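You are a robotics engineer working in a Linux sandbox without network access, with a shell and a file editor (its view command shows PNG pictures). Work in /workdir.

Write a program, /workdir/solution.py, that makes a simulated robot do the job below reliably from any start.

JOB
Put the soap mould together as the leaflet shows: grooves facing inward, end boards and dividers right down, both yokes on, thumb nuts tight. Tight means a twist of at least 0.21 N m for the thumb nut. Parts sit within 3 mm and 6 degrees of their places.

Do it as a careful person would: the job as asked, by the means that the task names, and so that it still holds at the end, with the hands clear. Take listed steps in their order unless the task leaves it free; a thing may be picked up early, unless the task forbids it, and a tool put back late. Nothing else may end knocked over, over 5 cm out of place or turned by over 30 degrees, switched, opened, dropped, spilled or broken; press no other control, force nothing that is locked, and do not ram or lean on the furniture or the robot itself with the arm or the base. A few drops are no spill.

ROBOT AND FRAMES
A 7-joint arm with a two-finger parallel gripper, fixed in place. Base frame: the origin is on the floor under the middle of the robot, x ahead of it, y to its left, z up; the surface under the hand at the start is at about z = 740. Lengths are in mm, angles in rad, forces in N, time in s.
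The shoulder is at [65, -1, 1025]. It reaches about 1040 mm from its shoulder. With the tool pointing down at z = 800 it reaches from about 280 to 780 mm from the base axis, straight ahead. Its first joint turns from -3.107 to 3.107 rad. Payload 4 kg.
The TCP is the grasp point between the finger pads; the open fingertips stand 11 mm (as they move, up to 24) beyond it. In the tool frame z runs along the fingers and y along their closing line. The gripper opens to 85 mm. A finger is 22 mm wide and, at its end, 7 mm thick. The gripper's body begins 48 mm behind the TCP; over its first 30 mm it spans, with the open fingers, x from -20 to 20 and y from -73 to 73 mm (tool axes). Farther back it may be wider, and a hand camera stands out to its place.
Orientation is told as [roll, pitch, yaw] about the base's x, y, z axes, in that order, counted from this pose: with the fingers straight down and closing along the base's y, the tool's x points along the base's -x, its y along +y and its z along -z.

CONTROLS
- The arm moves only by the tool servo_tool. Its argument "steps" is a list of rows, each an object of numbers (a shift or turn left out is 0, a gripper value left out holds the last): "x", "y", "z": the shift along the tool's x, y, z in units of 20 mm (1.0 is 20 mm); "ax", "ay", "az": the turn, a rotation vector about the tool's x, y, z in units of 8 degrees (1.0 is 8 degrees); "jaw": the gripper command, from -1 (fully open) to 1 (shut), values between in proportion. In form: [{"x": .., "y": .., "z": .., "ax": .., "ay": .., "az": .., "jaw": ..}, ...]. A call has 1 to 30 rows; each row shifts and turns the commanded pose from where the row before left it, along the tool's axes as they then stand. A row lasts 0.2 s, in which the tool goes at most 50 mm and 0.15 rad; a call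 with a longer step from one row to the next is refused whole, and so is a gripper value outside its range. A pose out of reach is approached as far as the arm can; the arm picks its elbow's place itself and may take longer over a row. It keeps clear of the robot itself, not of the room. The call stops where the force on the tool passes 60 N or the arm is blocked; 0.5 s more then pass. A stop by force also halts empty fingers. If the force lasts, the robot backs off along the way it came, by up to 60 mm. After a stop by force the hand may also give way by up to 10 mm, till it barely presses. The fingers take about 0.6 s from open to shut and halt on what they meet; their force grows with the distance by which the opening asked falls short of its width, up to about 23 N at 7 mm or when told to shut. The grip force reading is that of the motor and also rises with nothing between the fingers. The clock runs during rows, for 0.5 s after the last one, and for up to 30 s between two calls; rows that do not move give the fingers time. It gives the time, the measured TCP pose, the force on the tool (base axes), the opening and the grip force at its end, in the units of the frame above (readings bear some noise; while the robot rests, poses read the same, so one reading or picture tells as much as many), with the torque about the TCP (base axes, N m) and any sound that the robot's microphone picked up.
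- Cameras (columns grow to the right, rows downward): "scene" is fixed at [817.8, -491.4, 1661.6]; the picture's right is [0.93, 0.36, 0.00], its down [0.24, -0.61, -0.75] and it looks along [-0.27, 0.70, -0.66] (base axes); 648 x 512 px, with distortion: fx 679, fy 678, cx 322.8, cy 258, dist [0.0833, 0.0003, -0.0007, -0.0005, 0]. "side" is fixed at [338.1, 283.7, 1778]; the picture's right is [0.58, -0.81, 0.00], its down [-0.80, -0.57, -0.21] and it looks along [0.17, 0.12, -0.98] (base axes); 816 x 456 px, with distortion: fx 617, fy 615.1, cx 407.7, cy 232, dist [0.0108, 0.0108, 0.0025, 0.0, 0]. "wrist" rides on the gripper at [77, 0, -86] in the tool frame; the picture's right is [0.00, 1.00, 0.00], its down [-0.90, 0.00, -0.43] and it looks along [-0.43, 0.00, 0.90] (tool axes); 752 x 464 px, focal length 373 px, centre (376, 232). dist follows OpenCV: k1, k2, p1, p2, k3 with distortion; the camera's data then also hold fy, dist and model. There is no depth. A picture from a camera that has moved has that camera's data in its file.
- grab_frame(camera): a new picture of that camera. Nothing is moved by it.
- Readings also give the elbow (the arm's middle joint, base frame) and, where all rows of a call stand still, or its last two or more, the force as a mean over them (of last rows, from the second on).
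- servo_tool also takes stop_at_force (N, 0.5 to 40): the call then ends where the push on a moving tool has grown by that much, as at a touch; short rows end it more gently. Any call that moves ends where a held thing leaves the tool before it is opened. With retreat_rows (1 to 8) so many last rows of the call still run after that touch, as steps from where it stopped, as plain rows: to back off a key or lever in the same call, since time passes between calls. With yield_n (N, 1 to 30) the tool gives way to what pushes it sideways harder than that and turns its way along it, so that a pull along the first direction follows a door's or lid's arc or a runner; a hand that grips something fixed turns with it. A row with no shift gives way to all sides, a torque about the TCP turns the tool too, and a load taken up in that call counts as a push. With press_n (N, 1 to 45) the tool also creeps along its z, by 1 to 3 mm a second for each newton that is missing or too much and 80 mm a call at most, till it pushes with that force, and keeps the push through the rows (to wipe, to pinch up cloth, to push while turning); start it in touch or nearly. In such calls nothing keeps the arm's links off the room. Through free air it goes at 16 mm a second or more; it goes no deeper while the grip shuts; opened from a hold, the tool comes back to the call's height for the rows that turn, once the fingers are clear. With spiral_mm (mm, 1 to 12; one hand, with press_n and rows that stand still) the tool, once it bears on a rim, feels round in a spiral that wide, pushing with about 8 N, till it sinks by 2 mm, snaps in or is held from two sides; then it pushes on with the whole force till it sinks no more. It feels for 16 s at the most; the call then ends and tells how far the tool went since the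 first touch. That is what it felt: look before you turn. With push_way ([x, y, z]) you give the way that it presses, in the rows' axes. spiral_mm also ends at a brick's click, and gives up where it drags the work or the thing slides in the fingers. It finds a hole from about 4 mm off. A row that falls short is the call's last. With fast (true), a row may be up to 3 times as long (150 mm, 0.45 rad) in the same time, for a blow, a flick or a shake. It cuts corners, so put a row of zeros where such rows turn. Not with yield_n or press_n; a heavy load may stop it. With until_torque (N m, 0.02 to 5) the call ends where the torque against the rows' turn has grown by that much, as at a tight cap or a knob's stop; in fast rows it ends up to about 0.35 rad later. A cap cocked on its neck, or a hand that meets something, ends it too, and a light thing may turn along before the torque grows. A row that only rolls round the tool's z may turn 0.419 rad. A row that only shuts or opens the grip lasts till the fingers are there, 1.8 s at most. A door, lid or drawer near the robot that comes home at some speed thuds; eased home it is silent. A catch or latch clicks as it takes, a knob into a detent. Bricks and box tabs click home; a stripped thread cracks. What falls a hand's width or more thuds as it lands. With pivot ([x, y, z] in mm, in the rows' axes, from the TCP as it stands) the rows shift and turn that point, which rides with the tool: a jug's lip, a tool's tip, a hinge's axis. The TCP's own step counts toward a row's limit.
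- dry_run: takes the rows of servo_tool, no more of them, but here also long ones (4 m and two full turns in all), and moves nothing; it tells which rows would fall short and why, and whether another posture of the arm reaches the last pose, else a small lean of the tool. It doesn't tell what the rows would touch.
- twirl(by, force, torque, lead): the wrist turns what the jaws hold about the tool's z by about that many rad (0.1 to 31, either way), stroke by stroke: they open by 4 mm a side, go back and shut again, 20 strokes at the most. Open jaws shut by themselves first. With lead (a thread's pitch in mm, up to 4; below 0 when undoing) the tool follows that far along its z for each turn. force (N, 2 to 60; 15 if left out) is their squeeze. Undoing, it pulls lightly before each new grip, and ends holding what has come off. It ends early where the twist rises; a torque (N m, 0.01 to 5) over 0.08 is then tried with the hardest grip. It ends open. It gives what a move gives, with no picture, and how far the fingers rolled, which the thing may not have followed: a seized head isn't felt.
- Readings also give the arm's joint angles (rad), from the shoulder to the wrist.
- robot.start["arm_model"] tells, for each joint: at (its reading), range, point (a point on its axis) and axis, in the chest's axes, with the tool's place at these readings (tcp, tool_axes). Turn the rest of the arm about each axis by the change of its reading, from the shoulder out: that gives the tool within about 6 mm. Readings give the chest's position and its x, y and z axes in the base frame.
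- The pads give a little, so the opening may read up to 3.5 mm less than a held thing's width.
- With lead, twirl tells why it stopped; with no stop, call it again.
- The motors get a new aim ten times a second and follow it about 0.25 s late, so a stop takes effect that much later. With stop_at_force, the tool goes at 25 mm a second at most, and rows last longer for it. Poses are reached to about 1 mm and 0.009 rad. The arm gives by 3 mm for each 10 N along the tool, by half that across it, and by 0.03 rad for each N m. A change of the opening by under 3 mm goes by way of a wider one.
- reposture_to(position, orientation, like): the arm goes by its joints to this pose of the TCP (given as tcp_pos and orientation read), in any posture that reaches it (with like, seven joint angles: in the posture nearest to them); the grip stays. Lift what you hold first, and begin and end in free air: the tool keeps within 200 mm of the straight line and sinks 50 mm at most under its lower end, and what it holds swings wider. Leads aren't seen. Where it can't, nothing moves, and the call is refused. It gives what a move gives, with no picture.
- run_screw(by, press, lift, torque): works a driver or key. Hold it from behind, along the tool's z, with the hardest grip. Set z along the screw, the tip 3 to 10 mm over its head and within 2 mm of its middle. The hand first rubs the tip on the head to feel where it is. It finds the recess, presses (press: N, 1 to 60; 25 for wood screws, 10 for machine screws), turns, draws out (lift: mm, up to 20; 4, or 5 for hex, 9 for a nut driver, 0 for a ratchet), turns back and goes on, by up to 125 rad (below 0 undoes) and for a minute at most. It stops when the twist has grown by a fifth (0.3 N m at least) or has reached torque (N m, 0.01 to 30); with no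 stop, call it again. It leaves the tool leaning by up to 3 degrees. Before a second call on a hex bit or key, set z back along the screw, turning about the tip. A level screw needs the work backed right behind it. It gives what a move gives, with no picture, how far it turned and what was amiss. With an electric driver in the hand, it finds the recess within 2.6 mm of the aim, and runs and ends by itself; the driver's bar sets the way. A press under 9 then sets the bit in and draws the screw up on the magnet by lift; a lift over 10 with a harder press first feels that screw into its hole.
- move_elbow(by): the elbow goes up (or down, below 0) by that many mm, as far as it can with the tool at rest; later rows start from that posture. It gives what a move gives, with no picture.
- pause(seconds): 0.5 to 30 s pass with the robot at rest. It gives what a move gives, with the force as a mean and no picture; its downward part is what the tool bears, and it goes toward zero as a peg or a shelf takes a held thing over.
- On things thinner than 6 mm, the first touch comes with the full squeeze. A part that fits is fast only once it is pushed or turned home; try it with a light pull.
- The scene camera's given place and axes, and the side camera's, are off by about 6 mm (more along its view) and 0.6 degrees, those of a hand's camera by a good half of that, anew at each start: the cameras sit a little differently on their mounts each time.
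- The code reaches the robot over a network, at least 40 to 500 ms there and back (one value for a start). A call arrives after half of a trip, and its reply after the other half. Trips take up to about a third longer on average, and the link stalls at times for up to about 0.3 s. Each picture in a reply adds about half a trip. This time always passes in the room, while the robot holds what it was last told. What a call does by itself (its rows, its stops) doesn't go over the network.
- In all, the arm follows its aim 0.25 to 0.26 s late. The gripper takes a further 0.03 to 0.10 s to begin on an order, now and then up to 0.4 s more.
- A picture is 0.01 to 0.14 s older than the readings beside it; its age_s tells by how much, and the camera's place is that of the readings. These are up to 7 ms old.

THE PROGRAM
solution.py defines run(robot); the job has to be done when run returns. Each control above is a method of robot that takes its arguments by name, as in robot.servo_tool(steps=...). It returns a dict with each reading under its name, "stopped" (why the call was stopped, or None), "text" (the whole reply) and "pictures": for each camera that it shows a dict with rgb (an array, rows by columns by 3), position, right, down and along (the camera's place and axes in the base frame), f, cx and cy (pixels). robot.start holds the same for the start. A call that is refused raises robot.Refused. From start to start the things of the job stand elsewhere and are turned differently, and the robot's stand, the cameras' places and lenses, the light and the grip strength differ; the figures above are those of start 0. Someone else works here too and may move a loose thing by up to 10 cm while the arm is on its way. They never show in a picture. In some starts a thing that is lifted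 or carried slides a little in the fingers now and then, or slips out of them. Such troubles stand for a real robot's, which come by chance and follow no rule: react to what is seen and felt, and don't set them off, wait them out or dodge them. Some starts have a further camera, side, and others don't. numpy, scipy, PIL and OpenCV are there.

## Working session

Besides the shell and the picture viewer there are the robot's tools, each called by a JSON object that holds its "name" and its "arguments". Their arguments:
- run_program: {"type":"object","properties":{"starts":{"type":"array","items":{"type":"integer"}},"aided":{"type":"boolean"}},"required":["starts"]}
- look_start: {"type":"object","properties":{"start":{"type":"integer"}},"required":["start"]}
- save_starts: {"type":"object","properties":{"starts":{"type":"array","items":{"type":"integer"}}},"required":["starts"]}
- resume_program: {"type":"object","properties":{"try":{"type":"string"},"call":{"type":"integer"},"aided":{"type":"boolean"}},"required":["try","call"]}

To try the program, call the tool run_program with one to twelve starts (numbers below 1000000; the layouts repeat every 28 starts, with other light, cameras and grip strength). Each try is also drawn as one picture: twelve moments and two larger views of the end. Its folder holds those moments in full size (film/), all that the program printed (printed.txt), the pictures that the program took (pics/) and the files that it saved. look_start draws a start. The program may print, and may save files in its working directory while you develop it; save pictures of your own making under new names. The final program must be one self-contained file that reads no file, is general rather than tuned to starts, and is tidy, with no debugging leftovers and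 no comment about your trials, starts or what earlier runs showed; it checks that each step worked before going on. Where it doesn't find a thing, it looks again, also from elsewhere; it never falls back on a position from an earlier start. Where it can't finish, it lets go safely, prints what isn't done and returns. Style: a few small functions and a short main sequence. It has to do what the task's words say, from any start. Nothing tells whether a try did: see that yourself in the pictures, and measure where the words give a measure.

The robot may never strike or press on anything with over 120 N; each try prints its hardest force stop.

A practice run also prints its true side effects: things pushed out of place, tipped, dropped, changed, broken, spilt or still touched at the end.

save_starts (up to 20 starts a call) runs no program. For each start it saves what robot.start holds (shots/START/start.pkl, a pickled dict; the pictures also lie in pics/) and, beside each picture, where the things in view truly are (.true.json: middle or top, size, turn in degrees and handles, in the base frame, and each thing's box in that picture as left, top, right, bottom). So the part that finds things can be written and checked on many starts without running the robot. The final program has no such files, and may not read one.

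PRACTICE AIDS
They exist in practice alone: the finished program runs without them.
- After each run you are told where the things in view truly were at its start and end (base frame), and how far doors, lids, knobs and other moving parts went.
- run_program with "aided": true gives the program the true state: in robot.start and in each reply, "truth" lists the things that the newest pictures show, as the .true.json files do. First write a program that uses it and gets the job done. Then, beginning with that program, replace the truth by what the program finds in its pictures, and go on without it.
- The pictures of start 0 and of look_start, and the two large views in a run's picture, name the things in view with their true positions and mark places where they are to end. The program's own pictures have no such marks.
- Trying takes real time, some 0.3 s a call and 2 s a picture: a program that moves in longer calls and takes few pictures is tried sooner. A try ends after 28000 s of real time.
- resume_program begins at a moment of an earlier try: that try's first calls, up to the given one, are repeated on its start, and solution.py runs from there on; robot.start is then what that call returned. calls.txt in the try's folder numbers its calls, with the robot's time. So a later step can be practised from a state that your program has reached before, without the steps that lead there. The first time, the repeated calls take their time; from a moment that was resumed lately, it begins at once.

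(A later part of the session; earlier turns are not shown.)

```bash
cd /workdir; for s in 0 9 23 25; do echo == $s; grep -n -i -E "twirl|twist|tight" runs/015_start$s/notes.txt | cut -c1-260; tail -3 runs/015_start$s/printed.txt; done
```

```text
== 0
100:  twirl  fingers rolled: 14.992 strokes: 6 -6.954294982355577
101:  twirl  fingers rolled: 13.09 strokes: 5 -9.154294982355623
102:  twirl  fingers rolled: 10.472 strokes: 6 stopped: the twist at the wrist rose to the torque asked for -10.754294982355532
103:  twist 0.14599999999999996 time=917.8 tcp_p=[561.6, 346.7, 856.0] force=[-0.5, -0.7, 0.4] wrist=[0.04, 0.04, 0.21] gripp=28.8 grip_=22.8 stopp=None
104:  twist 0.11200000000000002 time=924.1 tcp_p=[561.5, 346.6, 855.9] force=[0.5, -0.2, 0.1] wrist=[0.13, 0.03, 0.29] gripp=28.8 grip_=22.0 stopp=None
105:  twist 0.12 time=930.5 tcp_p=[561.4, 346.6, 855.9] force=[0.2, 0.7, 0.7] wrist=[-0.03, 0.03, 0.29] gripp=28.8 grip_=23.2 stopp=None
106:  twist 0.13999999999999999 time=936.7 tcp_p=[561.6, 346.7, 855.9] force=[-1.6, -0.6, 0.5] wrist=[-0.1, 0.0, 0.24] gripp=28.8 grip_=22.6 stopp=None
107:  twist 0.15 time=943.0 tcp_p=[561.5, 346.7, 855.9] force=[1.0, 0.1, -0.7] wrist=[0.14, 0.01, 0.23] gripp=29.2 grip_=23.3 stopp=None
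108:  twist 0.15200000000000002 time=949.3 tcp_p=[561.5, 346.7, 855.8] force=[0.3, -0.2, 0.6] wrist=[0.0, 0.02, 0.28] gripp=29.2 grip_=22.3 stopp=None
109:  twist 0.12600000000000003 time=955.5 tcp_p=[561.4, 346.7, 855.7] force=[-0.3, 0.2, 0.1] wrist=[-0.05, 0.03, 0.3] gripp=29.2 grip_=23.0 stopp=None
110:  twist 0.10200000000000001 time=961.8 tcp_p=[561.4, 346.7, 855.7] force=[0.1, -0.4, 0.6] wrist=[-0.07, -0.01, 0.25] gripp=29.2 grip_=23.2 stopp=None
111:  twist 0.17200000000000001 time=968.0 tcp_p=[561.3, 346.7, 855.6] force=[-0.7, 0.7, -1.1] wrist=[0.08, 0.03, 0.21] gripp=29.8 grip_=23.4 stopp=None
112:  twist 0.094 time=974.3 tcp_p=[561.3, 346.6, 855.5] force=[0.0, 0.3, -0.6] wrist=[-0.02, 0.01, 0.26] gripp=29.8 grip_=22.6 stopp=None
113:  twist 0.08800000000000001 time=980.5 tcp_p=[561.2, 346.6, 855.5] force=[-0.5, -1.6, -1.0] wrist=[-0.04, 0.0, 0.16] gripp=29.8 grip_=22.9 stopp=None
114:  twist 0.07799999999999999 time=986.8 tcp_p=[561.2, 346.6, 855.4] force=[-0.7, -0.1, -0.3] wrist=[-0.07, -0.01, 0.2] gripp=29.8 grip_=22.6 stopp=None
115:  twist 0.098 time=993.0 tcp_p=[561.2, 346.6, 855.3] force=[-0.3, 0.4, -0.5] wrist=[0.06, 0.05, 0.14] gripp=29.8 grip_=22.6 stopp=None
116:  twist 0.07799999999999999 time=1000.0 tcp_p=[561.0, 346.6, 855.3] force=[-2.6, -0.9, -0.7] wrist=[0.05, 0.08, 0.08] gripp=29.8 grip_=22.4 stopp=None
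118:  twirl  fingers rolled: 0.314 strokes: 2 stopped: the twist at the wrist rose to the torque asked for -10.154294982355623
119:  twist 0.13799999999999998 time=1041.9 tcp_p=[562.2, 347.2, 856.2] force=[-1.1, -0.9, 1.1] wrist=[0.06, 0.09, 0.23] gripp=28.8 grip_=23.4 stopp=None
120:  twist 0.202 time=1048.2 tcp_p=[562.2, 347.2, 856.1] force=[0.8, -0.1, 0.7] wrist=[-0.03, -0.01, 0.35] gripp=28.8 grip_=22.7 stopp=None
121:  twist 0.21000000000000002 time=1054.4 tcp_p=[562.3, 347.2, 856.1] force=[0.4, 0.3, -0.2] wrist=[-0.11, -0.01, 0.28] gripp=29.1 grip_=23.2 stopp=None
122:  twist 0.10600000000000001 time=1060.7 tcp_p=[562.3, 347.0, 856.0] force=[-1.2, 2.3, -0.5] wrist=[-0.08, -0.04, 0.27] gripp=29.1 grip_=22.8 stopp=None
123:  twist 0.084 time=1066.9 tcp_p=[562.5, 347.1, 856.0] force=[-2.0, 1.4, -0.6] wrist=[-0.01, 0.05, 0.25] gripp=29.1 grip_=22.8 stopp=None
124:  twist 0.166 time=1073.2 tcp_p=[562.5, 347.0, 856.0] force=[-1.3, 0.9, -0.3] wrist=[0.03, 0.0, 0.25] gripp=29.1 grip_=22.8 stopp=None
125:  twist 0.12600000000000003 time=1079.4 tcp_p=[562.6, 347.1, 856.0] force=[-0.7, -0.8, 0.5] wrist=[-0.05, 0.04, 0.23] gripp=29.6 grip_=23.2 stopp=None
126:  twist 0.10400000000000001 time=1085.7 tcp_p=[562.5, 347.0, 855.9] force=[0.8, 0.4, 0.2] wrist=[0.07, 0.01, 0.22] gripp=29.6 grip_=23.0 stopp=None
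127:  twist 0.14799999999999996 time=1091.9 tcp_p=[562.6, 347.1, 855.9] force=[-0.3, 0.3, -1.1] wrist=[-0.06, -0.04, 0.24] gripp=29.6 grip_=22.8 stopp=None
128:  twist 0.10200000000000001 time=1098.2 tcp_p=[562.5, 347.0, 855.8] force=[0.6, -0.4, 1.4] wrist=[-0.04, -0.05, 0.22] gripp=29.6 grip_=22.7 stopp=None
129:  twist 0.09 time=1104.5 tcp_p=[562.6, 347.0, 855.7] force=[1.1, -0.1, -0.8] wrist=[0.08, 0.01, 0.15] gripp=30.1 grip_=22.8 stopp=None
130:  twist 0.05800000000000001 time=1110.7 tcp_p=[562.5, 347.0, 855.7] force=[0.1, 0.0, -0.1] wrist=[0.11, 0.05, 0.16] gripp=30.1 grip_=23.1 stopp=None
131:  twist 0.06200000000000001 time=1117.7 tcp_p=[562.5, 347.0, 855.6] force=[-2.4, -0.8, -1.4] wrist=[-0.04, 0.04, 0.11] gripp=30.1 grip_=22.8 stopp=None
132:  twist 0.052000000000000005 time=1124.0 tcp_p=[563.0, 347.3, 855.7] force=[-1.2, -0.9, -1.4] wrist=[0.01, 0.04, 0.1] gripp=30.1 grip_=22.7 stopp=None
134:  twirl  fingers rolled: 0.96 strokes: 2 stopped: the twist at the wrist rose to the torque asked for -11.154294982355623
135:  twist 0.15 time=1169.3 tcp_p=[561.8, 346.8, 855.3] force=[0.5, 0.2, 0.2] wrist=[-0.07, -0.06, 0.29] gripp=29.0 grip_=22.4 stopp=None
136:  twist 0.16599999999999998 time=1175.5 tcp_p=[562.1, 347.0, 855.3] force=[-2.0, -1.3, 1.2] wrist=[0.08, 0.1, 0.24] gripp=29.1 grip_=23.0 stopp=None
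137:  twist 0.144 time=1181.8 tcp_p=[562.2, 347.1, 855.3] force=[-0.7, 0.7, 0.2] wrist=[-0.1, 0.03, 0.3] gripp=29.1 grip_=22.4 stopp=None
138:  twist 0.156 time=1188.0 tcp_p=[562.1, 347.0, 855.3] force=[0.5, -0.4, 0.6] wrist=[0.03, 0.01, 0.23] gripp=29.1 grip_=22.7 stopp=None
139:  twist 0.146 time=1194.3 tcp_p=[562.1, 347.0, 855.2] force=[0.6, -0.1, -0.6] wrist=[-0.05, -0.01, 0.22] gripp=29.5 grip_=22.9 stopp=None
140:  twist 0.11200000000000002 time=1200.6 tcp_p=[562.1, 347.0, 855.1] force=[-0.4, -0.8, 0.1] wrist=[-0.01, 0.03, 0.21] gripp=29.5 grip_=22.8 stopp=None
141:  twist 0.11600000000000002 time=1206.9 tcp_p=[562.0, 347.0, 855.1] force=[-0.2, -0.8, -0.8] wrist=[-0.01, -0.02, 0.24] gripp=29.5 grip_=22.8 stopp=None
142:  twist 0.08600000000000001 time=1213.2 tcp_p=[562.0, 347.0, 855.0] force=[0.8, 0.0, 0.0] wrist=[0.11, 0.03, 0.17] gripp=29.5 grip_=23.3 stopp=None
143:  twist 0.088 time=1219.4 tcp_p=[561.9, 347.0, 854.9] force=[0.2, -0.2, 0.2] wrist=[-0.07, -0.05, 0.19] gripp=30.0 grip_=22.5 stopp=None
144:  twist 0.06600000000000002 time=1225.7 tcp_p=[561.9, 347.0, 854.9] force=[0.5, 0.6, 0.6] wrist=[-0.03, -0.03, 0.19] gripp=30.0 grip_=23.2 stopp=None
145:  twist 0.048 time=1232.7 tcp_p=[561.7, 346.9, 854.8] force=[-2.9, -1.1, -1.2] wrist=[0.02, 0.03, 0.09] gripp=30.0 grip_=22.7 stopp=None
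146:  twist 0.046 time=1238.9 tcp_p=[562.0, 347.0, 855.0] force=[-1.7, -1.8, -2.6] wrist=[0.05, 0.03, 0.09] gripp=30.0 grip_=22.8 stopp=None
147:  twist 0.0019999999999999974 time=1245.2 tcp_p=[562.3, 347.1, 855.1] force=[-0.5, -0.1, -1.4] wrist=[0.03, -0.01, 0.16] gripp=30.0 grip_=22.8 stopp=None
148:  twist 0.030000000000000006 time=1251.4 tcp_p=[562.2, 347.0, 855.2] force=[0.6, -0.7, 0.2] wrist=[0.05, 0.06, 0.06] gripp=30.0 grip_=23.3 stopp=None
Stopped: a thumb nut did not get tight. Not done: tighten a thumb nut; tighten a thumb nut.
== 9
98:  twirl  fingers rolled: 14.992 strokes: 6 -4.7824333799981105
99:  twirl  fingers rolled: 13.439 strokes: 5 -6.982433379998156
100:  twirl  fingers rolled: 10.577 strokes: 6 stopped: the twist at the wrist rose to the torque asked for -8.682433379998088
101:  twist 0.124 time=902.1 tcp_p=[276.2, -561.3, 857.7] force=[-0.1, -0.6, 0.4] wrist=[-0.03, -0.15, 0.21] gripp=29.2 grip_=23.5 stopp=None
102:  twist 0.14400000000000002 time=908.4 tcp_p=[276.2, -561.4, 857.7] force=[-0.2, -0.2, 0.0] wrist=[0.02, 0.03, 0.28] gripp=29.2 grip_=22.7 stopp=None
103:  twist 0.14200000000000002 time=914.6 tcp_p=[276.3, -561.4, 857.7] force=[0.5, -0.1, 0.5] wrist=[-0.01, -0.05, 0.25] gripp=29.2 grip_=22.8 stopp=None
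104:  twist 0.126 time=920.9 tcp_p=[276.2, -561.4, 857.7] force=[-0.3, -0.7, 0.3] wrist=[-0.05, 0.01, 0.28] gripp=29.2 grip_=23.0 stopp=None
105:  twist 0.13399999999999998 time=927.2 tcp_p=[276.2, -561.4, 857.7] force=[-0.9, -0.5, -0.9] wrist=[-0.02, -0.03, 0.2] gripp=29.2 grip_=23.0 stopp=None
106:  twist 0.10400000000000001 time=933.5 tcp_p=[276.3, -561.4, 857.7] force=[0.0, 0.1, 0.6] wrist=[-0.02, -0.03, 0.22] gripp=29.6 grip_=23.3 stopp=None
107:  twist 0.11399999999999999 time=939.8 tcp_p=[276.2, -561.5, 857.7] force=[-0.5, -0.2, -0.5] wrist=[0.0, 0.06, 0.25] gripp=29.6 grip_=22.7 stopp=None
108:  twist 0.128 time=946.1 tcp_p=[276.2, -561.5, 857.6] force=[-1.6, -0.3, 0.8] wrist=[0.04, 0.01, 0.23] gripp=29.6 grip_=22.8 stopp=None
109:  twist 0.096 time=952.3 tcp_p=[276.2, -561.2, 857.6] force=[-0.1, 0.0, 1.2] wrist=[0.0, -0.02, 0.19] gripp=29.6 grip_=22.9 stopp=None
110:  twist 0.098 time=958.6 tcp_p=[276.2, -561.4, 857.6] force=[0.2, -0.5, -0.6] wrist=[-0.04, -0.09, 0.22] gripp=30.1 grip_=22.6 stopp=None
111:  twist 0.07800000000000001 time=964.8 tcp_p=[276.3, -561.3, 857.6] force=[0.3, 0.3, -0.1] wrist=[-0.05, -0.09, 0.12] gripp=30.1 grip_=22.7 stopp=None
112:  twist 0.09400000000000001 time=971.1 tcp_p=[276.2, -561.4, 857.6] force=[0.2, -0.7, 0.6] wrist=[-0.01, -0.03, 0.21] gripp=30.1 grip_=22.9 stopp=None
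113:  twist 0.06200000000000001 time=977.4 tcp_p=[276.3, -561.2, 857.6] force=[0.1, -0.4, -0.9] wrist=[0.0, 0.06, 0.14] gripp=30.1 grip_=22.6 stopp=None
114:  twist 0.048 time=983.6 tcp_p=[276.2, -561.5, 857.6] force=[0.2, 0.6, 0.4] wrist=[-0.02, -0.08, 0.1] gripp=30.1 grip_=23.2 stopp=None
116:  twirl  fingers rolled: 0.977 strokes: 2 stopped: the twist at the wrist rose to the torque asked for -9.982433379998156
117:  twist 0.16999999999999998 time=1025.6 tcp_p=[276.2, -561.9, 856.4] force=[0.0, -0.5, -0.2] wrist=[-0.09, -0.05, 0.29] gripp=28.9 grip_=22.7 stopp=None
118:  twist 0.192 time=1031.9 tcp_p=[276.2, -561.9, 856.4] force=[0.4, -0.3, 0.3] wrist=[-0.06, 0.01, 0.35] gripp=28.9 grip_=22.7 stopp=None
119:  twist 0.12799999999999997 time=1038.1 tcp_p=[276.2, -561.9, 856.4] force=[0.1, -0.1, 0.3] wrist=[-0.05, -0.04, 0.29] gripp=28.9 grip_=23.2 stopp=None
120:  twist 0.164 time=1044.4 tcp_p=[276.2, -562.0, 856.4] force=[-0.9, 2.3, 1.4] wrist=[0.08, -0.05, 0.26] gripp=29.3 grip_=22.7 stopp=None
121:  twist 0.15999999999999998 time=1050.8 tcp_p=[276.2, -562.4, 856.3] force=[-2.6, 0.4, 0.3] wrist=[0.05, 0.0, 0.27] gripp=29.3 grip_=22.8 stopp=None
122:  twist 0.11399999999999999 time=1057.0 tcp_p=[276.1, -562.4, 856.3] force=[-1.2, 0.2, -0.3] wrist=[0.01, 0.13, 0.24] gripp=29.3 grip_=23.3 stopp=None
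123:  twist 0.13999999999999999 time=1063.3 tcp_p=[276.0, -562.4, 856.1] force=[0.5, -1.2, -0.6] wrist=[0.02, 0.03, 0.28] gripp=29.5 grip_=23.0 stopp=None
124:  twist 0.12999999999999998 time=1069.6 tcp_p=[276.0, -562.4, 856.0] force=[-0.9, 0.0, -0.9] wrist=[-0.01, 0.01, 0.28] gripp=29.5 grip_=22.9 stopp=None
125:  twist 0.1 time=1075.8 tcp_p=[275.9, -562.3, 856.0] force=[1.0, -2.3, 0.7] wrist=[-0.05, 0.02, 0.18] gripp=29.5 grip_=22.7 stopp=None
126:  twist 0.09000000000000001 time=1082.1 tcp_p=[275.9, -562.0, 855.9] force=[-0.5, 1.2, 0.4] wrist=[0.01, -0.06, 0.16] gripp=29.5 grip_=22.6 stopp=None
127:  twist 0.096 time=1088.3 tcp_p=[275.9, -562.3, 855.9] force=[0.2, -0.8, -0.1] wrist=[-0.04, -0.04, 0.19] gripp=30.2 grip_=22.5 stopp=None
128:  twist 0.078 time=1094.6 tcp_p=[275.9, -562.1, 855.9] force=[0.0, -0.8, 0.1] wrist=[0.01, 0.09, 0.15] gripp=30.2 grip_=23.0 stopp=None
129:  twist 0.064 time=1101.6 tcp_p=[275.9, -562.0, 855.9] force=[-0.3, -0.1, -0.5] wrist=[0.05, 0.02, 0.08] gripp=30.2 grip_=22.8 stopp=None
130:  twist 0.054000000000000006 time=1107.9 tcp_p=[275.9, -562.0, 856.1] force=[0.5, -0.1, -1.1] wrist=[-0.02, 0.0, 0.14] gripp=30.2 grip_=23.0 stopp=None
132:  twirl  fingers rolled: 0.192 strokes: 2 stopped: the twist at the wrist rose to the torque asked for -10.982433379998156
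133:  twist 0.21200000000000002 time=1149.9 tcp_p=[276.4, -562.2, 855.5] force=[-0.2, -1.2, -0.4] wrist=[0.0, -0.12, 0.27] gripp=28.9 grip_=23.2 stopp=None
134:  twist 0.186 time=1156.3 tcp_p=[276.4, -562.1, 855.4] force=[-0.8, 0.3, 0.3] wrist=[0.02, 0.08, 0.26] gripp=29.0 grip_=22.4 stopp=None
135:  twist 0.21399999999999997 time=1162.5 tcp_p=[276.4, -562.1, 855.4] force=[0.1, 0.6, 1.2] wrist=[0.0, 0.1, 0.29] gripp=29.0 grip_=22.7 stopp=None
136:  twist 0.172 time=1168.8 tcp_p=[276.2, -561.9, 855.3] force=[1.3, 0.3, 0.0] wrist=[0.01, 0.05, 0.29] gripp=29.0 grip_=22.9 stopp=None
137:  twist 0.154 time=1175.0 tcp_p=[276.3, -562.2, 855.3] force=[-1.5, 2.8, -0.3] wrist=[0.09, -0.07, 0.17] gripp=29.0 grip_=22.8 stopp=None
138:  twist 0.072 time=1181.3 tcp_p=[276.5, -562.5, 855.3] force=[0.2, -0.5, 0.2] wrist=[0.0, 0.02, 0.27] gripp=30.0 grip_=22.8 stopp=None
139:  twist 0.042 time=1187.6 tcp_p=[276.5, -562.5, 855.2] force=[0.1, 0.0, -0.3] wrist=[0.01, -0.06, 0.17] gripp=30.0 grip_=22.5 stopp=None
140:  twist 0.08800000000000001 time=1193.9 tcp_p=[276.5, -562.6, 855.1] force=[0.0, -0.2, 0.7] wrist=[0.01, -0.03, 0.22] gripp=30.0 grip_=23.0 stopp=None
141:  twist 0.10200000000000001 time=1200.1 tcp_p=[276.4, -562.4, 855.1] force=[1.1, -0.6, 0.8] wrist=[0.03, -0.06, 0.21] gripp=30.0 grip_=22.6 stopp=None
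142:  twist 0.014000000000000002 time=1206.4 tcp_p=[276.4, -562.5, 855.0] force=[-0.4, 0.2, -0.2] wrist=[-0.03, 0.1, 0.18] gripp=30.0 grip_=22.7 stopp=None
143:  twist 0.08600000000000001 time=1212.7 tcp_p=[276.4, -562.5, 855.0] force=[0.0, -0.8, -0.1] wrist=[-0.02, 0.07, 0.2] gripp=30.0 grip_=23.0 stopp=None
144:  twist 0.06000000000000001 time=1218.9 tcp_p=[276.4, -562.6, 854.9] force=[0.2, -0.5, -0.1] wrist=[-0.02, 0.02, 0.18] gripp=30.0 grip_=22.6 stopp=None
145:  twist 0.003999999999999998 time=1225.2 tcp_p=[276.3, -562.5, 854.9] force=[0.1, -0.1, 0.0] wrist=[0.02, -0.06, 0.14] gripp=30.0 grip_=22.9 stopp=None
146:  twist 0.038 time=1232.2 tcp_p=[276.3, -562.3, 854.8] force=[0.4, -1.4, -3.0] wrist=[-0.02, -0.08, 0.06] gripp=30.0 grip_=22.8 stopp=None
Stopped: a thumb nut did not get tight. Not done: tighten a thumb nut; tighten a thumb nut.
== 23
136:  twirl  fingers rolled: 14.992 strokes: 6 -5.325117721067727
137:  twirl  fingers rolled: 13.439 strokes: 5 -7.92511772106775
138:  twirl  fingers rolled: 9.634 strokes: 6 stopped: the twist at the wrist rose to the torque asked for -9.92511772106775
139:  twist 0.014000000000000004 time=1365.8 tcp_p=[311.2, -525.3, 856.7] force=[-1.1, -0.6, 1.9] wrist=[0.02, 0.04, 0.24] gripp=30.2 grip_=44.0 stopp=None
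140:  twist 0.09 time=1373.9 tcp_p=[311.2, -525.4, 856.6] force=[0.2, 2.0, 3.1] wrist=[0.0, 0.1, 0.32] gripp=30.2 grip_=43.8 stopp=None
141:  twist 0.048 time=1382.1 tcp_p=[311.3, -525.5, 856.5] force=[-1.2, 1.1, 3.2] wrist=[-0.01, -0.07, 0.18] gripp=30.2 grip_=43.5 stopp=None
142:  twist -0.0040000000000000036 time=1390.3 tcp_p=[311.4, -525.7, 856.4] force=[-2.1, 1.4, 1.1] wrist=[0.09, -0.08, 0.21] gripp=30.2 grip_=44.3 stopp=None
143:  twist 0.041999999999999996 time=1398.4 tcp_p=[311.2, -525.8, 856.6] force=[-0.2, 1.1, 1.6] wrist=[0.12, -0.15, 0.19] gripp=30.2 grip_=43.8 stopp=None
144:  twist 0.026000000000000002 time=1406.5 tcp_p=[311.2, -525.6, 856.5] force=[0.3, -0.5, 2.4] wrist=[0.01, -0.03, 0.22] gripp=29.6 grip_=44.3 stopp=None
145:  twist 0.006 time=1414.7 tcp_p=[311.1, -525.6, 856.4] force=[-0.4, -0.7, 2.9] wrist=[0.01, 0.02, 0.2] gripp=29.6 grip_=44.2 stopp=None
146:  twist -0.036000000000000004 time=1422.7 tcp_p=[311.1, -525.5, 856.2] force=[-0.4, 0.7, 2.7] wrist=[0.02, -0.04, 0.21] gripp=29.6 grip_=44.0 stopp=None
147:  twist -0.046 time=1430.8 tcp_p=[310.9, -525.8, 856.1] force=[0.3, 0.1, 2.2] wrist=[0.08, -0.1, 0.09] gripp=29.6 grip_=44.1 stopp=None
148:  twist -0.06600000000000002 time=1439.0 tcp_p=[311.0, -525.7, 856.0] force=[-0.1, 1.6, 2.7] wrist=[0.13, -0.04, 0.04] gripp=29.3 grip_=43.4 stopp=None
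149:  twist -0.07200000000000001 time=1447.2 tcp_p=[311.0, -526.0, 856.0] force=[-0.7, 1.1, 2.6] wrist=[0.04, -0.06, 0.02] gripp=29.3 grip_=44.3 stopp=None
150:  twist -0.08 time=1455.3 tcp_p=[311.0, -525.9, 855.9] force=[0.2, -0.1, -0.8] wrist=[0.03, -0.03, 0.06] gripp=28.7 grip_=43.6 stopp=None
151:  twist 0.064 time=1463.4 tcp_p=[311.0, -526.0, 855.9] force=[0.4, 0.3, 0.5] wrist=[0.02, -0.01, 0.22] gripp=28.4 grip_=43.9 stopp=None
152:  twist 0.05600000000000001 time=1471.5 tcp_p=[311.1, -526.0, 855.9] force=[0.2, -1.3, -0.8] wrist=[0.1, -0.04, 0.21] gripp=28.4 grip_=43.3 stopp=None
154:  twirl  fingers rolled: 0.017 strokes: 2 stopped: the twist at the wrist rose to the torque asked for -10.125117721067795
155:  twist -0.024 time=1517.8 tcp_p=[311.1, -526.2, 855.8] force=[0.0, -0.1, 1.0] wrist=[0.03, -0.1, 0.07] gripp=29.0 grip_=44.2 stopp=None
156:  twist -0.084 time=1525.9 tcp_p=[311.1, -526.3, 855.8] force=[0.1, -0.7, 0.2] wrist=[-0.04, 0.03, 0.09] gripp=29.0 grip_=43.7 stopp=None
157:  twist -0.052000000000000005 time=1534.0 tcp_p=[311.1, -526.3, 855.8] force=[0.4, 1.2, -0.2] wrist=[0.02, -0.04, 0.09] gripp=29.1 grip_=43.5 stopp=None
158:  twist 0.088 time=1542.1 tcp_p=[311.1, -526.3, 855.8] force=[-1.4, -0.5, 0.4] wrist=[-0.01, 0.02, 0.15] gripp=29.1 grip_=43.4 stopp=None
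159:  twist 0.013999999999999999 time=1550.1 tcp_p=[311.1, -526.3, 855.8] force=[0.5, -1.4, -0.2] wrist=[0.09, -0.02, 0.16] gripp=28.4 grip_=44.5 stopp=None
160:  twist 0.038 time=1558.2 tcp_p=[311.1, -526.2, 855.7] force=[0.1, -0.6, -0.3] wrist=[0.13, -0.23, 0.18] gripp=28.4 grip_=43.5 stopp=None
161:  twist 0.024 time=1566.4 tcp_p=[311.1, -526.3, 855.7] force=[-0.1, -0.8, 0.5] wrist=[-0.11, 0.13, 0.26] gripp=28.4 grip_=43.3 stopp=None
162:  twist 0.046 time=1574.6 tcp_p=[311.1, -526.2, 855.7] force=[0.2, -1.3, -0.2] wrist=[0.07, 0.0, 0.22] gripp=28.4 grip_=43.4 stopp=None
163:  twist 0.033999999999999996 time=1582.7 tcp_p=[311.1, -526.2, 855.7] force=[-1.2, -0.1, 0.4] wrist=[0.08, -0.23, 0.07] gripp=28.4 grip_=43.4 stopp=None
164:  twist 0.10600000000000001 time=1590.8 tcp_p=[311.1, -526.2, 855.7] force=[-0.5, 0.7, -0.8] wrist=[-0.08, -0.05, 0.27] gripp=28.4 grip_=44.0 stopp=None
165:  twist 0.052000000000000005 time=1599.0 tcp_p=[311.1, -526.2, 855.6] force=[-0.7, -0.6, -0.1] wrist=[-0.02, 0.05, 0.26] gripp=28.4 grip_=44.1 stopp=None
166:  twist 0.1 time=1607.2 tcp_p=[311.1, -526.2, 855.6] force=[-0.7, -0.5, -0.1] wrist=[-0.11, 0.02, 0.23] gripp=28.4 grip_=44.1 stopp=None
167:  twist 0.122 time=1615.3 tcp_p=[311.1, -526.2, 855.6] force=[-0.3, -0.3, -0.4] wrist=[0.1, -0.06, 0.22] gripp=28.4 grip_=43.7 stopp=None
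168:  twist 0.122 time=1623.3 tcp_p=[311.1, -526.2, 855.6] force=[0.3, -0.6, -0.2] wrist=[0.11, -0.01, 0.31] gripp=28.4 grip_=43.4 stopp=None
170:  twirl  fingers rolled: 0.017 strokes: 2 stopped: the twist at the wrist rose to the torque asked for -10.92511772106775
171:  twist 0.014000000000000002 time=1670.0 tcp_p=[311.1, -526.9, 855.0] force=[-0.4, 0.3, -0.7] wrist=[0.0, 0.1, 0.23] gripp=28.6 grip_=44.2 stopp=None
172:  twist 0.036000000000000004 time=1678.1 tcp_p=[311.1, -526.9, 855.0] force=[-0.5, 0.5, 1.5] wrist=[-0.01, -0.1, 0.16] gripp=28.6 grip_=43.8 stopp=None
173:  twist 0.06400000000000002 time=1686.4 tcp_p=[311.1, -526.9, 854.9] force=[0.4, 0.2, 0.8] wrist=[-0.1, 0.13, 0.33] gripp=28.6 grip_=43.7 stopp=None
174:  twist 0.12400000000000003 time=1694.5 tcp_p=[311.0, -526.9, 854.9] force=[-1.7, -0.2, -0.4] wrist=[-0.06, 0.05, 0.24] gripp=28.6 grip_=43.6 stopp=None
175:  twist 0.022 time=1702.6 tcp_p=[311.0, -526.9, 854.9] force=[0.1, 0.6, 1.0] wrist=[-0.11, 0.1, 0.33] gripp=28.6 grip_=44.2 stopp=None
176:  twist 0.12000000000000002 time=1710.9 tcp_p=[311.0, -526.9, 854.9] force=[-1.4, 0.7, 1.3] wrist=[0.06, -0.08, 0.22] gripp=28.6 grip_=43.5 stopp=None
177:  twist 0.12400000000000003 time=1719.0 tcp_p=[311.0, -526.9, 854.9] force=[-0.4, 0.7, 1.3] wrist=[0.05, -0.03, 0.34] gripp=28.6 grip_=43.1 stopp=None
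178:  twist 0.124 time=1727.1 tcp_p=[311.0, -526.9, 854.9] force=[-0.3, -0.7, 0.6] wrist=[0.1, 0.06, 0.27] gripp=28.6 grip_=44.1 stopp=None
179:  twist 0.144 time=1735.2 tcp_p=[311.0, -526.9, 854.9] force=[-0.1, -0.1, 2.1] wrist=[0.11, 0.02, 0.32] gripp=29.0 grip_=44.3 stopp=None
180:  twist 0.16 time=1744.2 tcp_p=[310.9, -526.9, 854.9] force=[-0.9, 1.2, 1.9] wrist=[-0.12, -0.06, 0.27] gripp=29.0 grip_=43.7 stopp=None
181:  twist 0.16199999999999998 time=1752.2 tcp_p=[310.9, -526.9, 854.8] force=[-0.3, 0.0, 2.2] wrist=[0.01, 0.0, 0.42] gripp=29.0 grip_=43.9 stopp=None
182:  twist 0.192 time=1760.3 tcp_p=[310.9, -527.0, 854.8] force=[-0.8, 0.7, 3.8] wrist=[-0.04, -0.14, 0.35] gripp=29.0 grip_=44.5 stopp=None
183:  twist 0.176 time=1768.4 tcp_p=[310.9, -527.0, 854.7] force=[-0.1, -0.1, 1.7] wrist=[-0.03, -0.13, 0.38] gripp=29.0 grip_=43.8 stopp=None
184:  twist 0.18600000000000003 time=1777.2 tcp_p=[310.8, -526.9, 854.7] force=[0.6, 0.5, 0.6] wrist=[0.13, 0.18, 0.28] gripp=29.0 grip_=43.8 stopp=None
Trying again: the clamp yoke slipped out of the fingers
Trying again: the fingers have no room beside the clamp yoke
Stopped: a thumb nut did not get tight. Not done: tighten a thumb nut; tighten a thumb nut.
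== 25
115:  twirl  fingers rolled: 14.992 strokes: 6 -4.9555505497032755
116:  twirl  fingers rolled: 13.439 strokes: 5 -7.255550549703344
117:  twirl  fingers rolled: 9.634 strokes: 6 stopped: the twist at the wrist rose to the torque asked for -8.655550549703321
118:  twist 0.088 time=1093.3 tcp_p=[346.6, -489.9, 857.2] force=[2.3, 0.3, 0.4] wrist=[-0.03, 0.09, 0.29] gripp=28.6 grip_=36.1 stopp=None
119:  twist 0.072 time=1100.7 tcp_p=[346.7, -489.9, 857.2] force=[0.6, 0.2, -0.2] wrist=[0.06, 0.03, 0.28] gripp=28.8 grip_=35.6 stopp=None
120:  twist 0.136 time=1108.0 tcp_p=[346.7, -489.9, 857.2] force=[0.0, 3.0, 0.4] wrist=[0.02, -0.02, 0.27] gripp=28.8 grip_=35.7 stopp=None
121:  twist 0.126 time=1115.4 tcp_p=[346.9, -490.0, 857.1] force=[-0.5, 3.3, 1.2] wrist=[0.02, -0.14, 0.24] gripp=28.8 grip_=35.8 stopp=None
122:  twist 0.10999999999999999 time=1122.8 tcp_p=[346.9, -490.0, 857.1] force=[-1.1, 3.0, 0.5] wrist=[0.03, 0.09, 0.33] gripp=28.8 grip_=35.8 stopp=None
123:  twist 0.122 time=1130.1 tcp_p=[347.0, -490.1, 857.1] force=[-0.3, 0.6, 0.6] wrist=[0.03, 0.11, 0.33] gripp=28.8 grip_=35.1 stopp=None
124:  twist 0.13199999999999998 time=1137.5 tcp_p=[347.0, -490.1, 857.1] force=[-1.8, 2.2, 0.6] wrist=[0.03, -0.06, 0.28] gripp=28.8 grip_=35.9 stopp=None
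125:  twist 0.15000000000000002 time=1144.8 tcp_p=[347.0, -490.2, 857.1] force=[-1.3, 2.4, 0.2] wrist=[0.14, 0.13, 0.38] gripp=28.8 grip_=35.9 stopp=None
126:  twist 0.154 time=1152.2 tcp_p=[347.0, -490.3, 857.1] force=[-1.9, 3.4, 0.3] wrist=[0.01, -0.02, 0.37] gripp=28.8 grip_=35.9 stopp=None
127:  twist 0.16 time=1159.5 tcp_p=[347.1, -490.4, 857.1] force=[-1.3, 0.6, -0.3] wrist=[0.01, 0.0, 0.38] gripp=28.8 grip_=35.9 stopp=None
128:  twist 0.164 time=1166.9 tcp_p=[347.1, -490.4, 857.1] force=[-0.9, 2.0, 0.5] wrist=[0.08, 0.05, 0.41] gripp=28.8 grip_=36.1 stopp=None
129:  twist 0.186 time=1174.2 tcp_p=[347.1, -490.4, 857.0] force=[-1.0, 2.8, 0.8] wrist=[0.13, 0.1, 0.44] gripp=28.8 grip_=35.9 stopp=None
130:  twist 0.19 time=1181.7 tcp_p=[347.2, -490.6, 857.0] force=[-1.3, 3.8, 1.3] wrist=[0.12, 0.12, 0.45] gripp=28.8 grip_=35.7 stopp=None
131:  twist 0.21799999999999997 time=1189.1 tcp_p=[347.2, -490.8, 856.9] force=[-2.5, 4.4, 0.4] wrist=[0.15, 0.07, 0.38] gripp=28.8 grip_=36.0 stopp=None
133:  twirl  fingers rolled: 0.262 strokes: 2 stopped: the twist at the wrist rose to the torque asked for -9.355550549703253
134:  twist 0.142 time=1234.3 tcp_p=[346.4, -490.6, 857.2] force=[-1.7, -3.4, 0.9] wrist=[0.0, 0.05, 0.38] gripp=29.2 grip_=34.6 stopp=None
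135:  twist 0.23399999999999999 time=1241.8 tcp_p=[346.3, -490.4, 857.2] force=[-1.2, -2.1, -0.2] wrist=[-0.06, 0.1, 0.36] gripp=29.2 grip_=35.8 stopp=None
136:  twist 0.186 time=1249.1 tcp_p=[346.3, -490.4, 857.1] force=[-3.0, -1.5, 1.5] wrist=[0.0, -0.13, 0.33] gripp=29.2 grip_=35.6 stopp=None
137:  twist 0.21400000000000002 time=1256.5 tcp_p=[346.5, -490.6, 857.1] force=[-3.4, -3.3, 0.5] wrist=[-0.01, 0.0, 0.37] gripp=29.2 grip_=35.8 stopp=None
138:  twist 0.21800000000000003 time=1263.8 tcp_p=[346.4, -490.4, 857.1] force=[-2.5, -3.6, 0.6] wrist=[-0.01, -0.16, 0.34] gripp=29.2 grip_=35.9 stopp=None
139:  twist 0.202 time=1271.1 tcp_p=[346.5, -490.5, 857.0] force=[-2.8, -2.1, 2.6] wrist=[-0.05, 0.26, 0.47] gripp=29.4 grip_=36.7 stopp=None
140:  twist 0.24800000000000005 time=1278.5 tcp_p=[346.6, -490.5, 856.9] force=[-3.5, -1.6, 2.2] wrist=[-0.01, -0.08, 0.3] gripp=29.4 grip_=35.5 stopp=None
141:  twist 0.23200000000000004 time=1285.8 tcp_p=[346.6, -490.3, 856.7] force=[-3.5, -3.0, 0.9] wrist=[-0.05, -0.17, 0.36] gripp=29.4 grip_=36.2 stopp=None
142:  twist 0.23200000000000004 time=1293.2 tcp_p=[346.5, -489.9, 856.6] force=[-2.4, -1.6, 1.3] wrist=[-0.06, 0.14, 0.34] gripp=29.4 grip_=36.0 stopp=None
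143:  twist 0.188 time=1300.5 tcp_p=[346.5, -490.0, 856.5] force=[-2.9, -2.6, 1.6] wrist=[-0.08, 0.19, 0.4] gripp=29.4 grip_=35.3 stopp=None
144:  twist 0.21800000000000003 time=1307.9 tcp_p=[346.5, -490.1, 856.3] force=[-2.7, -2.3, 1.4] wrist=[-0.05, 0.02, 0.42] gripp=29.4 grip_=36.1 stopp=None
145:  twist 0.168 time=1315.3 tcp_p=[346.5, -489.9, 856.2] force=[-3.8, -2.2, 1.1] wrist=[-0.08, 0.07, 0.37] gripp=29.4 grip_=35.1 stopp=None
146:  twist 0.2 time=1322.6 tcp_p=[346.6, -489.5, 855.9] force=[-2.1, -2.0, 0.4] wrist=[-0.06, -0.04, 0.33] gripp=29.4 grip_=35.8 stopp=None
147:  twist 0.08800000000000001 time=1330.0 tcp_p=[346.7, -489.7, 855.8] force=[-1.8, -1.1, -0.3] wrist=[0.01, -0.04, 0.39] gripp=29.4 grip_=35.7 stopp=None
150:  twirl  fingers rolled: 14.992 strokes: 6 -6.755550549703344
151:  twirl  fingers rolled: 13.788 strokes: 5 -8.955550549703275
152:  twirl  fingers rolled: 8.744 strokes: 5 stopped: the twist at the wrist rose to the torque asked for -10.455550549703275
153:  twist 0.07200000000000001 time=1549.6 tcp_p=[474.4, -363.9, 855.4] force=[-0.6, -1.1, 0.3] wrist=[0.02, -0.06, 0.27] gripp=29.7 grip_=35.9 stopp=None
154:  twist 0.07200000000000001 time=1557.0 tcp_p=[474.3, -363.8, 855.3] force=[-1.4, 0.3, 0.1] wrist=[-0.02, 0.07, 0.33] gripp=29.7 grip_=35.4 stopp=None
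155:  twist 0.026000000000000006 time=1564.3 tcp_p=[474.4, -363.8, 855.3] force=[-1.0, 0.5, 0.4] wrist=[0.06, -0.11, 0.24] gripp=29.7 grip_=36.1 stopp=None
156:  twist 0.031999999999999994 time=1571.7 tcp_p=[474.4, -363.9, 855.2] force=[-1.7, -0.2, 0.3] wrist=[-0.04, 0.04, 0.27] gripp=29.7 grip_=36.0 stopp=None
157:  twist 0.047999999999999994 time=1579.8 tcp_p=[474.3, -363.8, 855.0] force=[-1.2, -1.1, -2.4] wrist=[0.05, -0.06, 0.09] gripp=29.7 grip_=35.6 stopp=None
158:  twist 0.08 time=1587.2 tcp_p=[474.5, -363.9, 855.2] force=[-0.8, 0.1, -2.0] wrist=[0.0, 0.02, 0.23] gripp=29.7 grip_=35.5 stopp=None
159:  twist -0.008000000000000004 time=1594.6 tcp_p=[474.3, -363.8, 855.3] force=[0.6, -0.8, -2.1] wrist=[-0.08, 0.06, 0.21] gripp=29.7 grip_=35.2 stopp=None
160:  twist -0.033999999999999996 time=1602.0 tcp_p=[474.4, -363.9, 855.4] force=[-0.6, 0.5, -3.3] wrist=[-0.02, -0.04, 0.2] gripp=29.7 grip_=35.6 stopp=None
161:  twist 0.062 time=1609.3 tcp_p=[474.6, -364.0, 855.3] force=[0.0, 0.2, -3.2] wrist=[0.04, -0.02, 0.14] gripp=29.5 grip_=35.5 stopp=None
162:  twist -0.033999999999999996 time=1616.7 tcp_p=[474.6, -363.9, 855.5] force=[-1.7, -0.8, -2.5] wrist=[-0.07, 0.1, 0.09] gripp=29.5 grip_=35.6 stopp=None
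163:  twist -0.039999999999999994 time=1624.0 tcp_p=[474.9, -364.2, 855.6] force=[-2.3, -0.7, -0.4] wrist=[0.05, -0.04, 0.11] gripp=29.5 grip_=36.0 stopp=None
164:  twist -0.078 time=1631.4 tcp_p=[474.9, -364.2, 855.7] force=[0.9, 0.8, 0.1] wrist=[-0.03, 0.02, 0.09] gripp=29.5 grip_=35.8 stopp=None
165:  twist -0.06 time=1638.8 tcp_p=[475.2, -364.4, 856.1] force=[0.5, 0.4, -0.2] wrist=[0.02, -0.07, -0.02] gripp=29.1 grip_=36.3 stopp=None
166:  twist -0.10200000000000001 time=1646.1 tcp_p=[475.0, -364.1, 856.2] force=[2.6, 1.1, -0.3] wrist=[-0.03, 0.0, -0.08] gripp=29.1 grip_=36.0 stopp=None
168:  twirl  fingers rolled: 0.297 strokes: 2 stopped: the twist at the wrist rose to the torque asked for -10.255550549703344
169:  twist 0.028000000000000004 time=1690.0 tcp_p=[474.9, -364.6, 855.8] force=[0.7, -0.5, -0.7] wrist=[-0.09, 0.05, 0.27] gripp=28.4 grip_=35.7 stopp=None
170:  twist 0.118 time=1697.4 tcp_p=[474.9, -364.6, 855.8] force=[-0.2, -1.2, 0.4] wrist=[-0.02, -0.12, 0.24] gripp=28.7 grip_=36.1 stopp=None
171:  twist 0.12 time=1704.7 tcp_p=[474.9, -364.6, 855.8] force=[0.1, -0.2, 0.5] wrist=[-0.05, -0.11, 0.35] gripp=28.7 grip_=35.9 stopp=None
172:  twist 0.166 time=1712.1 tcp_p=[474.9, -364.7, 855.7] force=[-0.8, 1.1, 0.3] wrist=[0.02, 0.14, 0.44] gripp=28.7 grip_=36.0 stopp=None
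173:  twist 0.25 time=1719.5 tcp_p=[475.1, -364.9, 855.7] force=[-0.6, 1.1, 0.8] wrist=[0.03, -0.1, 0.43] gripp=28.7 grip_=36.1 stopp=None
174:  twist 0.154 time=1727.0 tcp_p=[475.1, -364.9, 855.7] force=[-0.5, 0.4, -0.2] wrist=[0.04, -0.23, 0.32] gripp=28.7 grip_=35.8 stopp=None
175:  twist 0.356 time=1734.5 tcp_p=[475.1, -365.0, 855.7] force=[0.2, -0.3, 1.9] wrist=[0.03, 0.16, 0.37] gripp=28.7 grip_=35.7 stopp=None
Trying again: the fingers missed the clamp yoke
The mould is together and both thumb nuts are tight.
```

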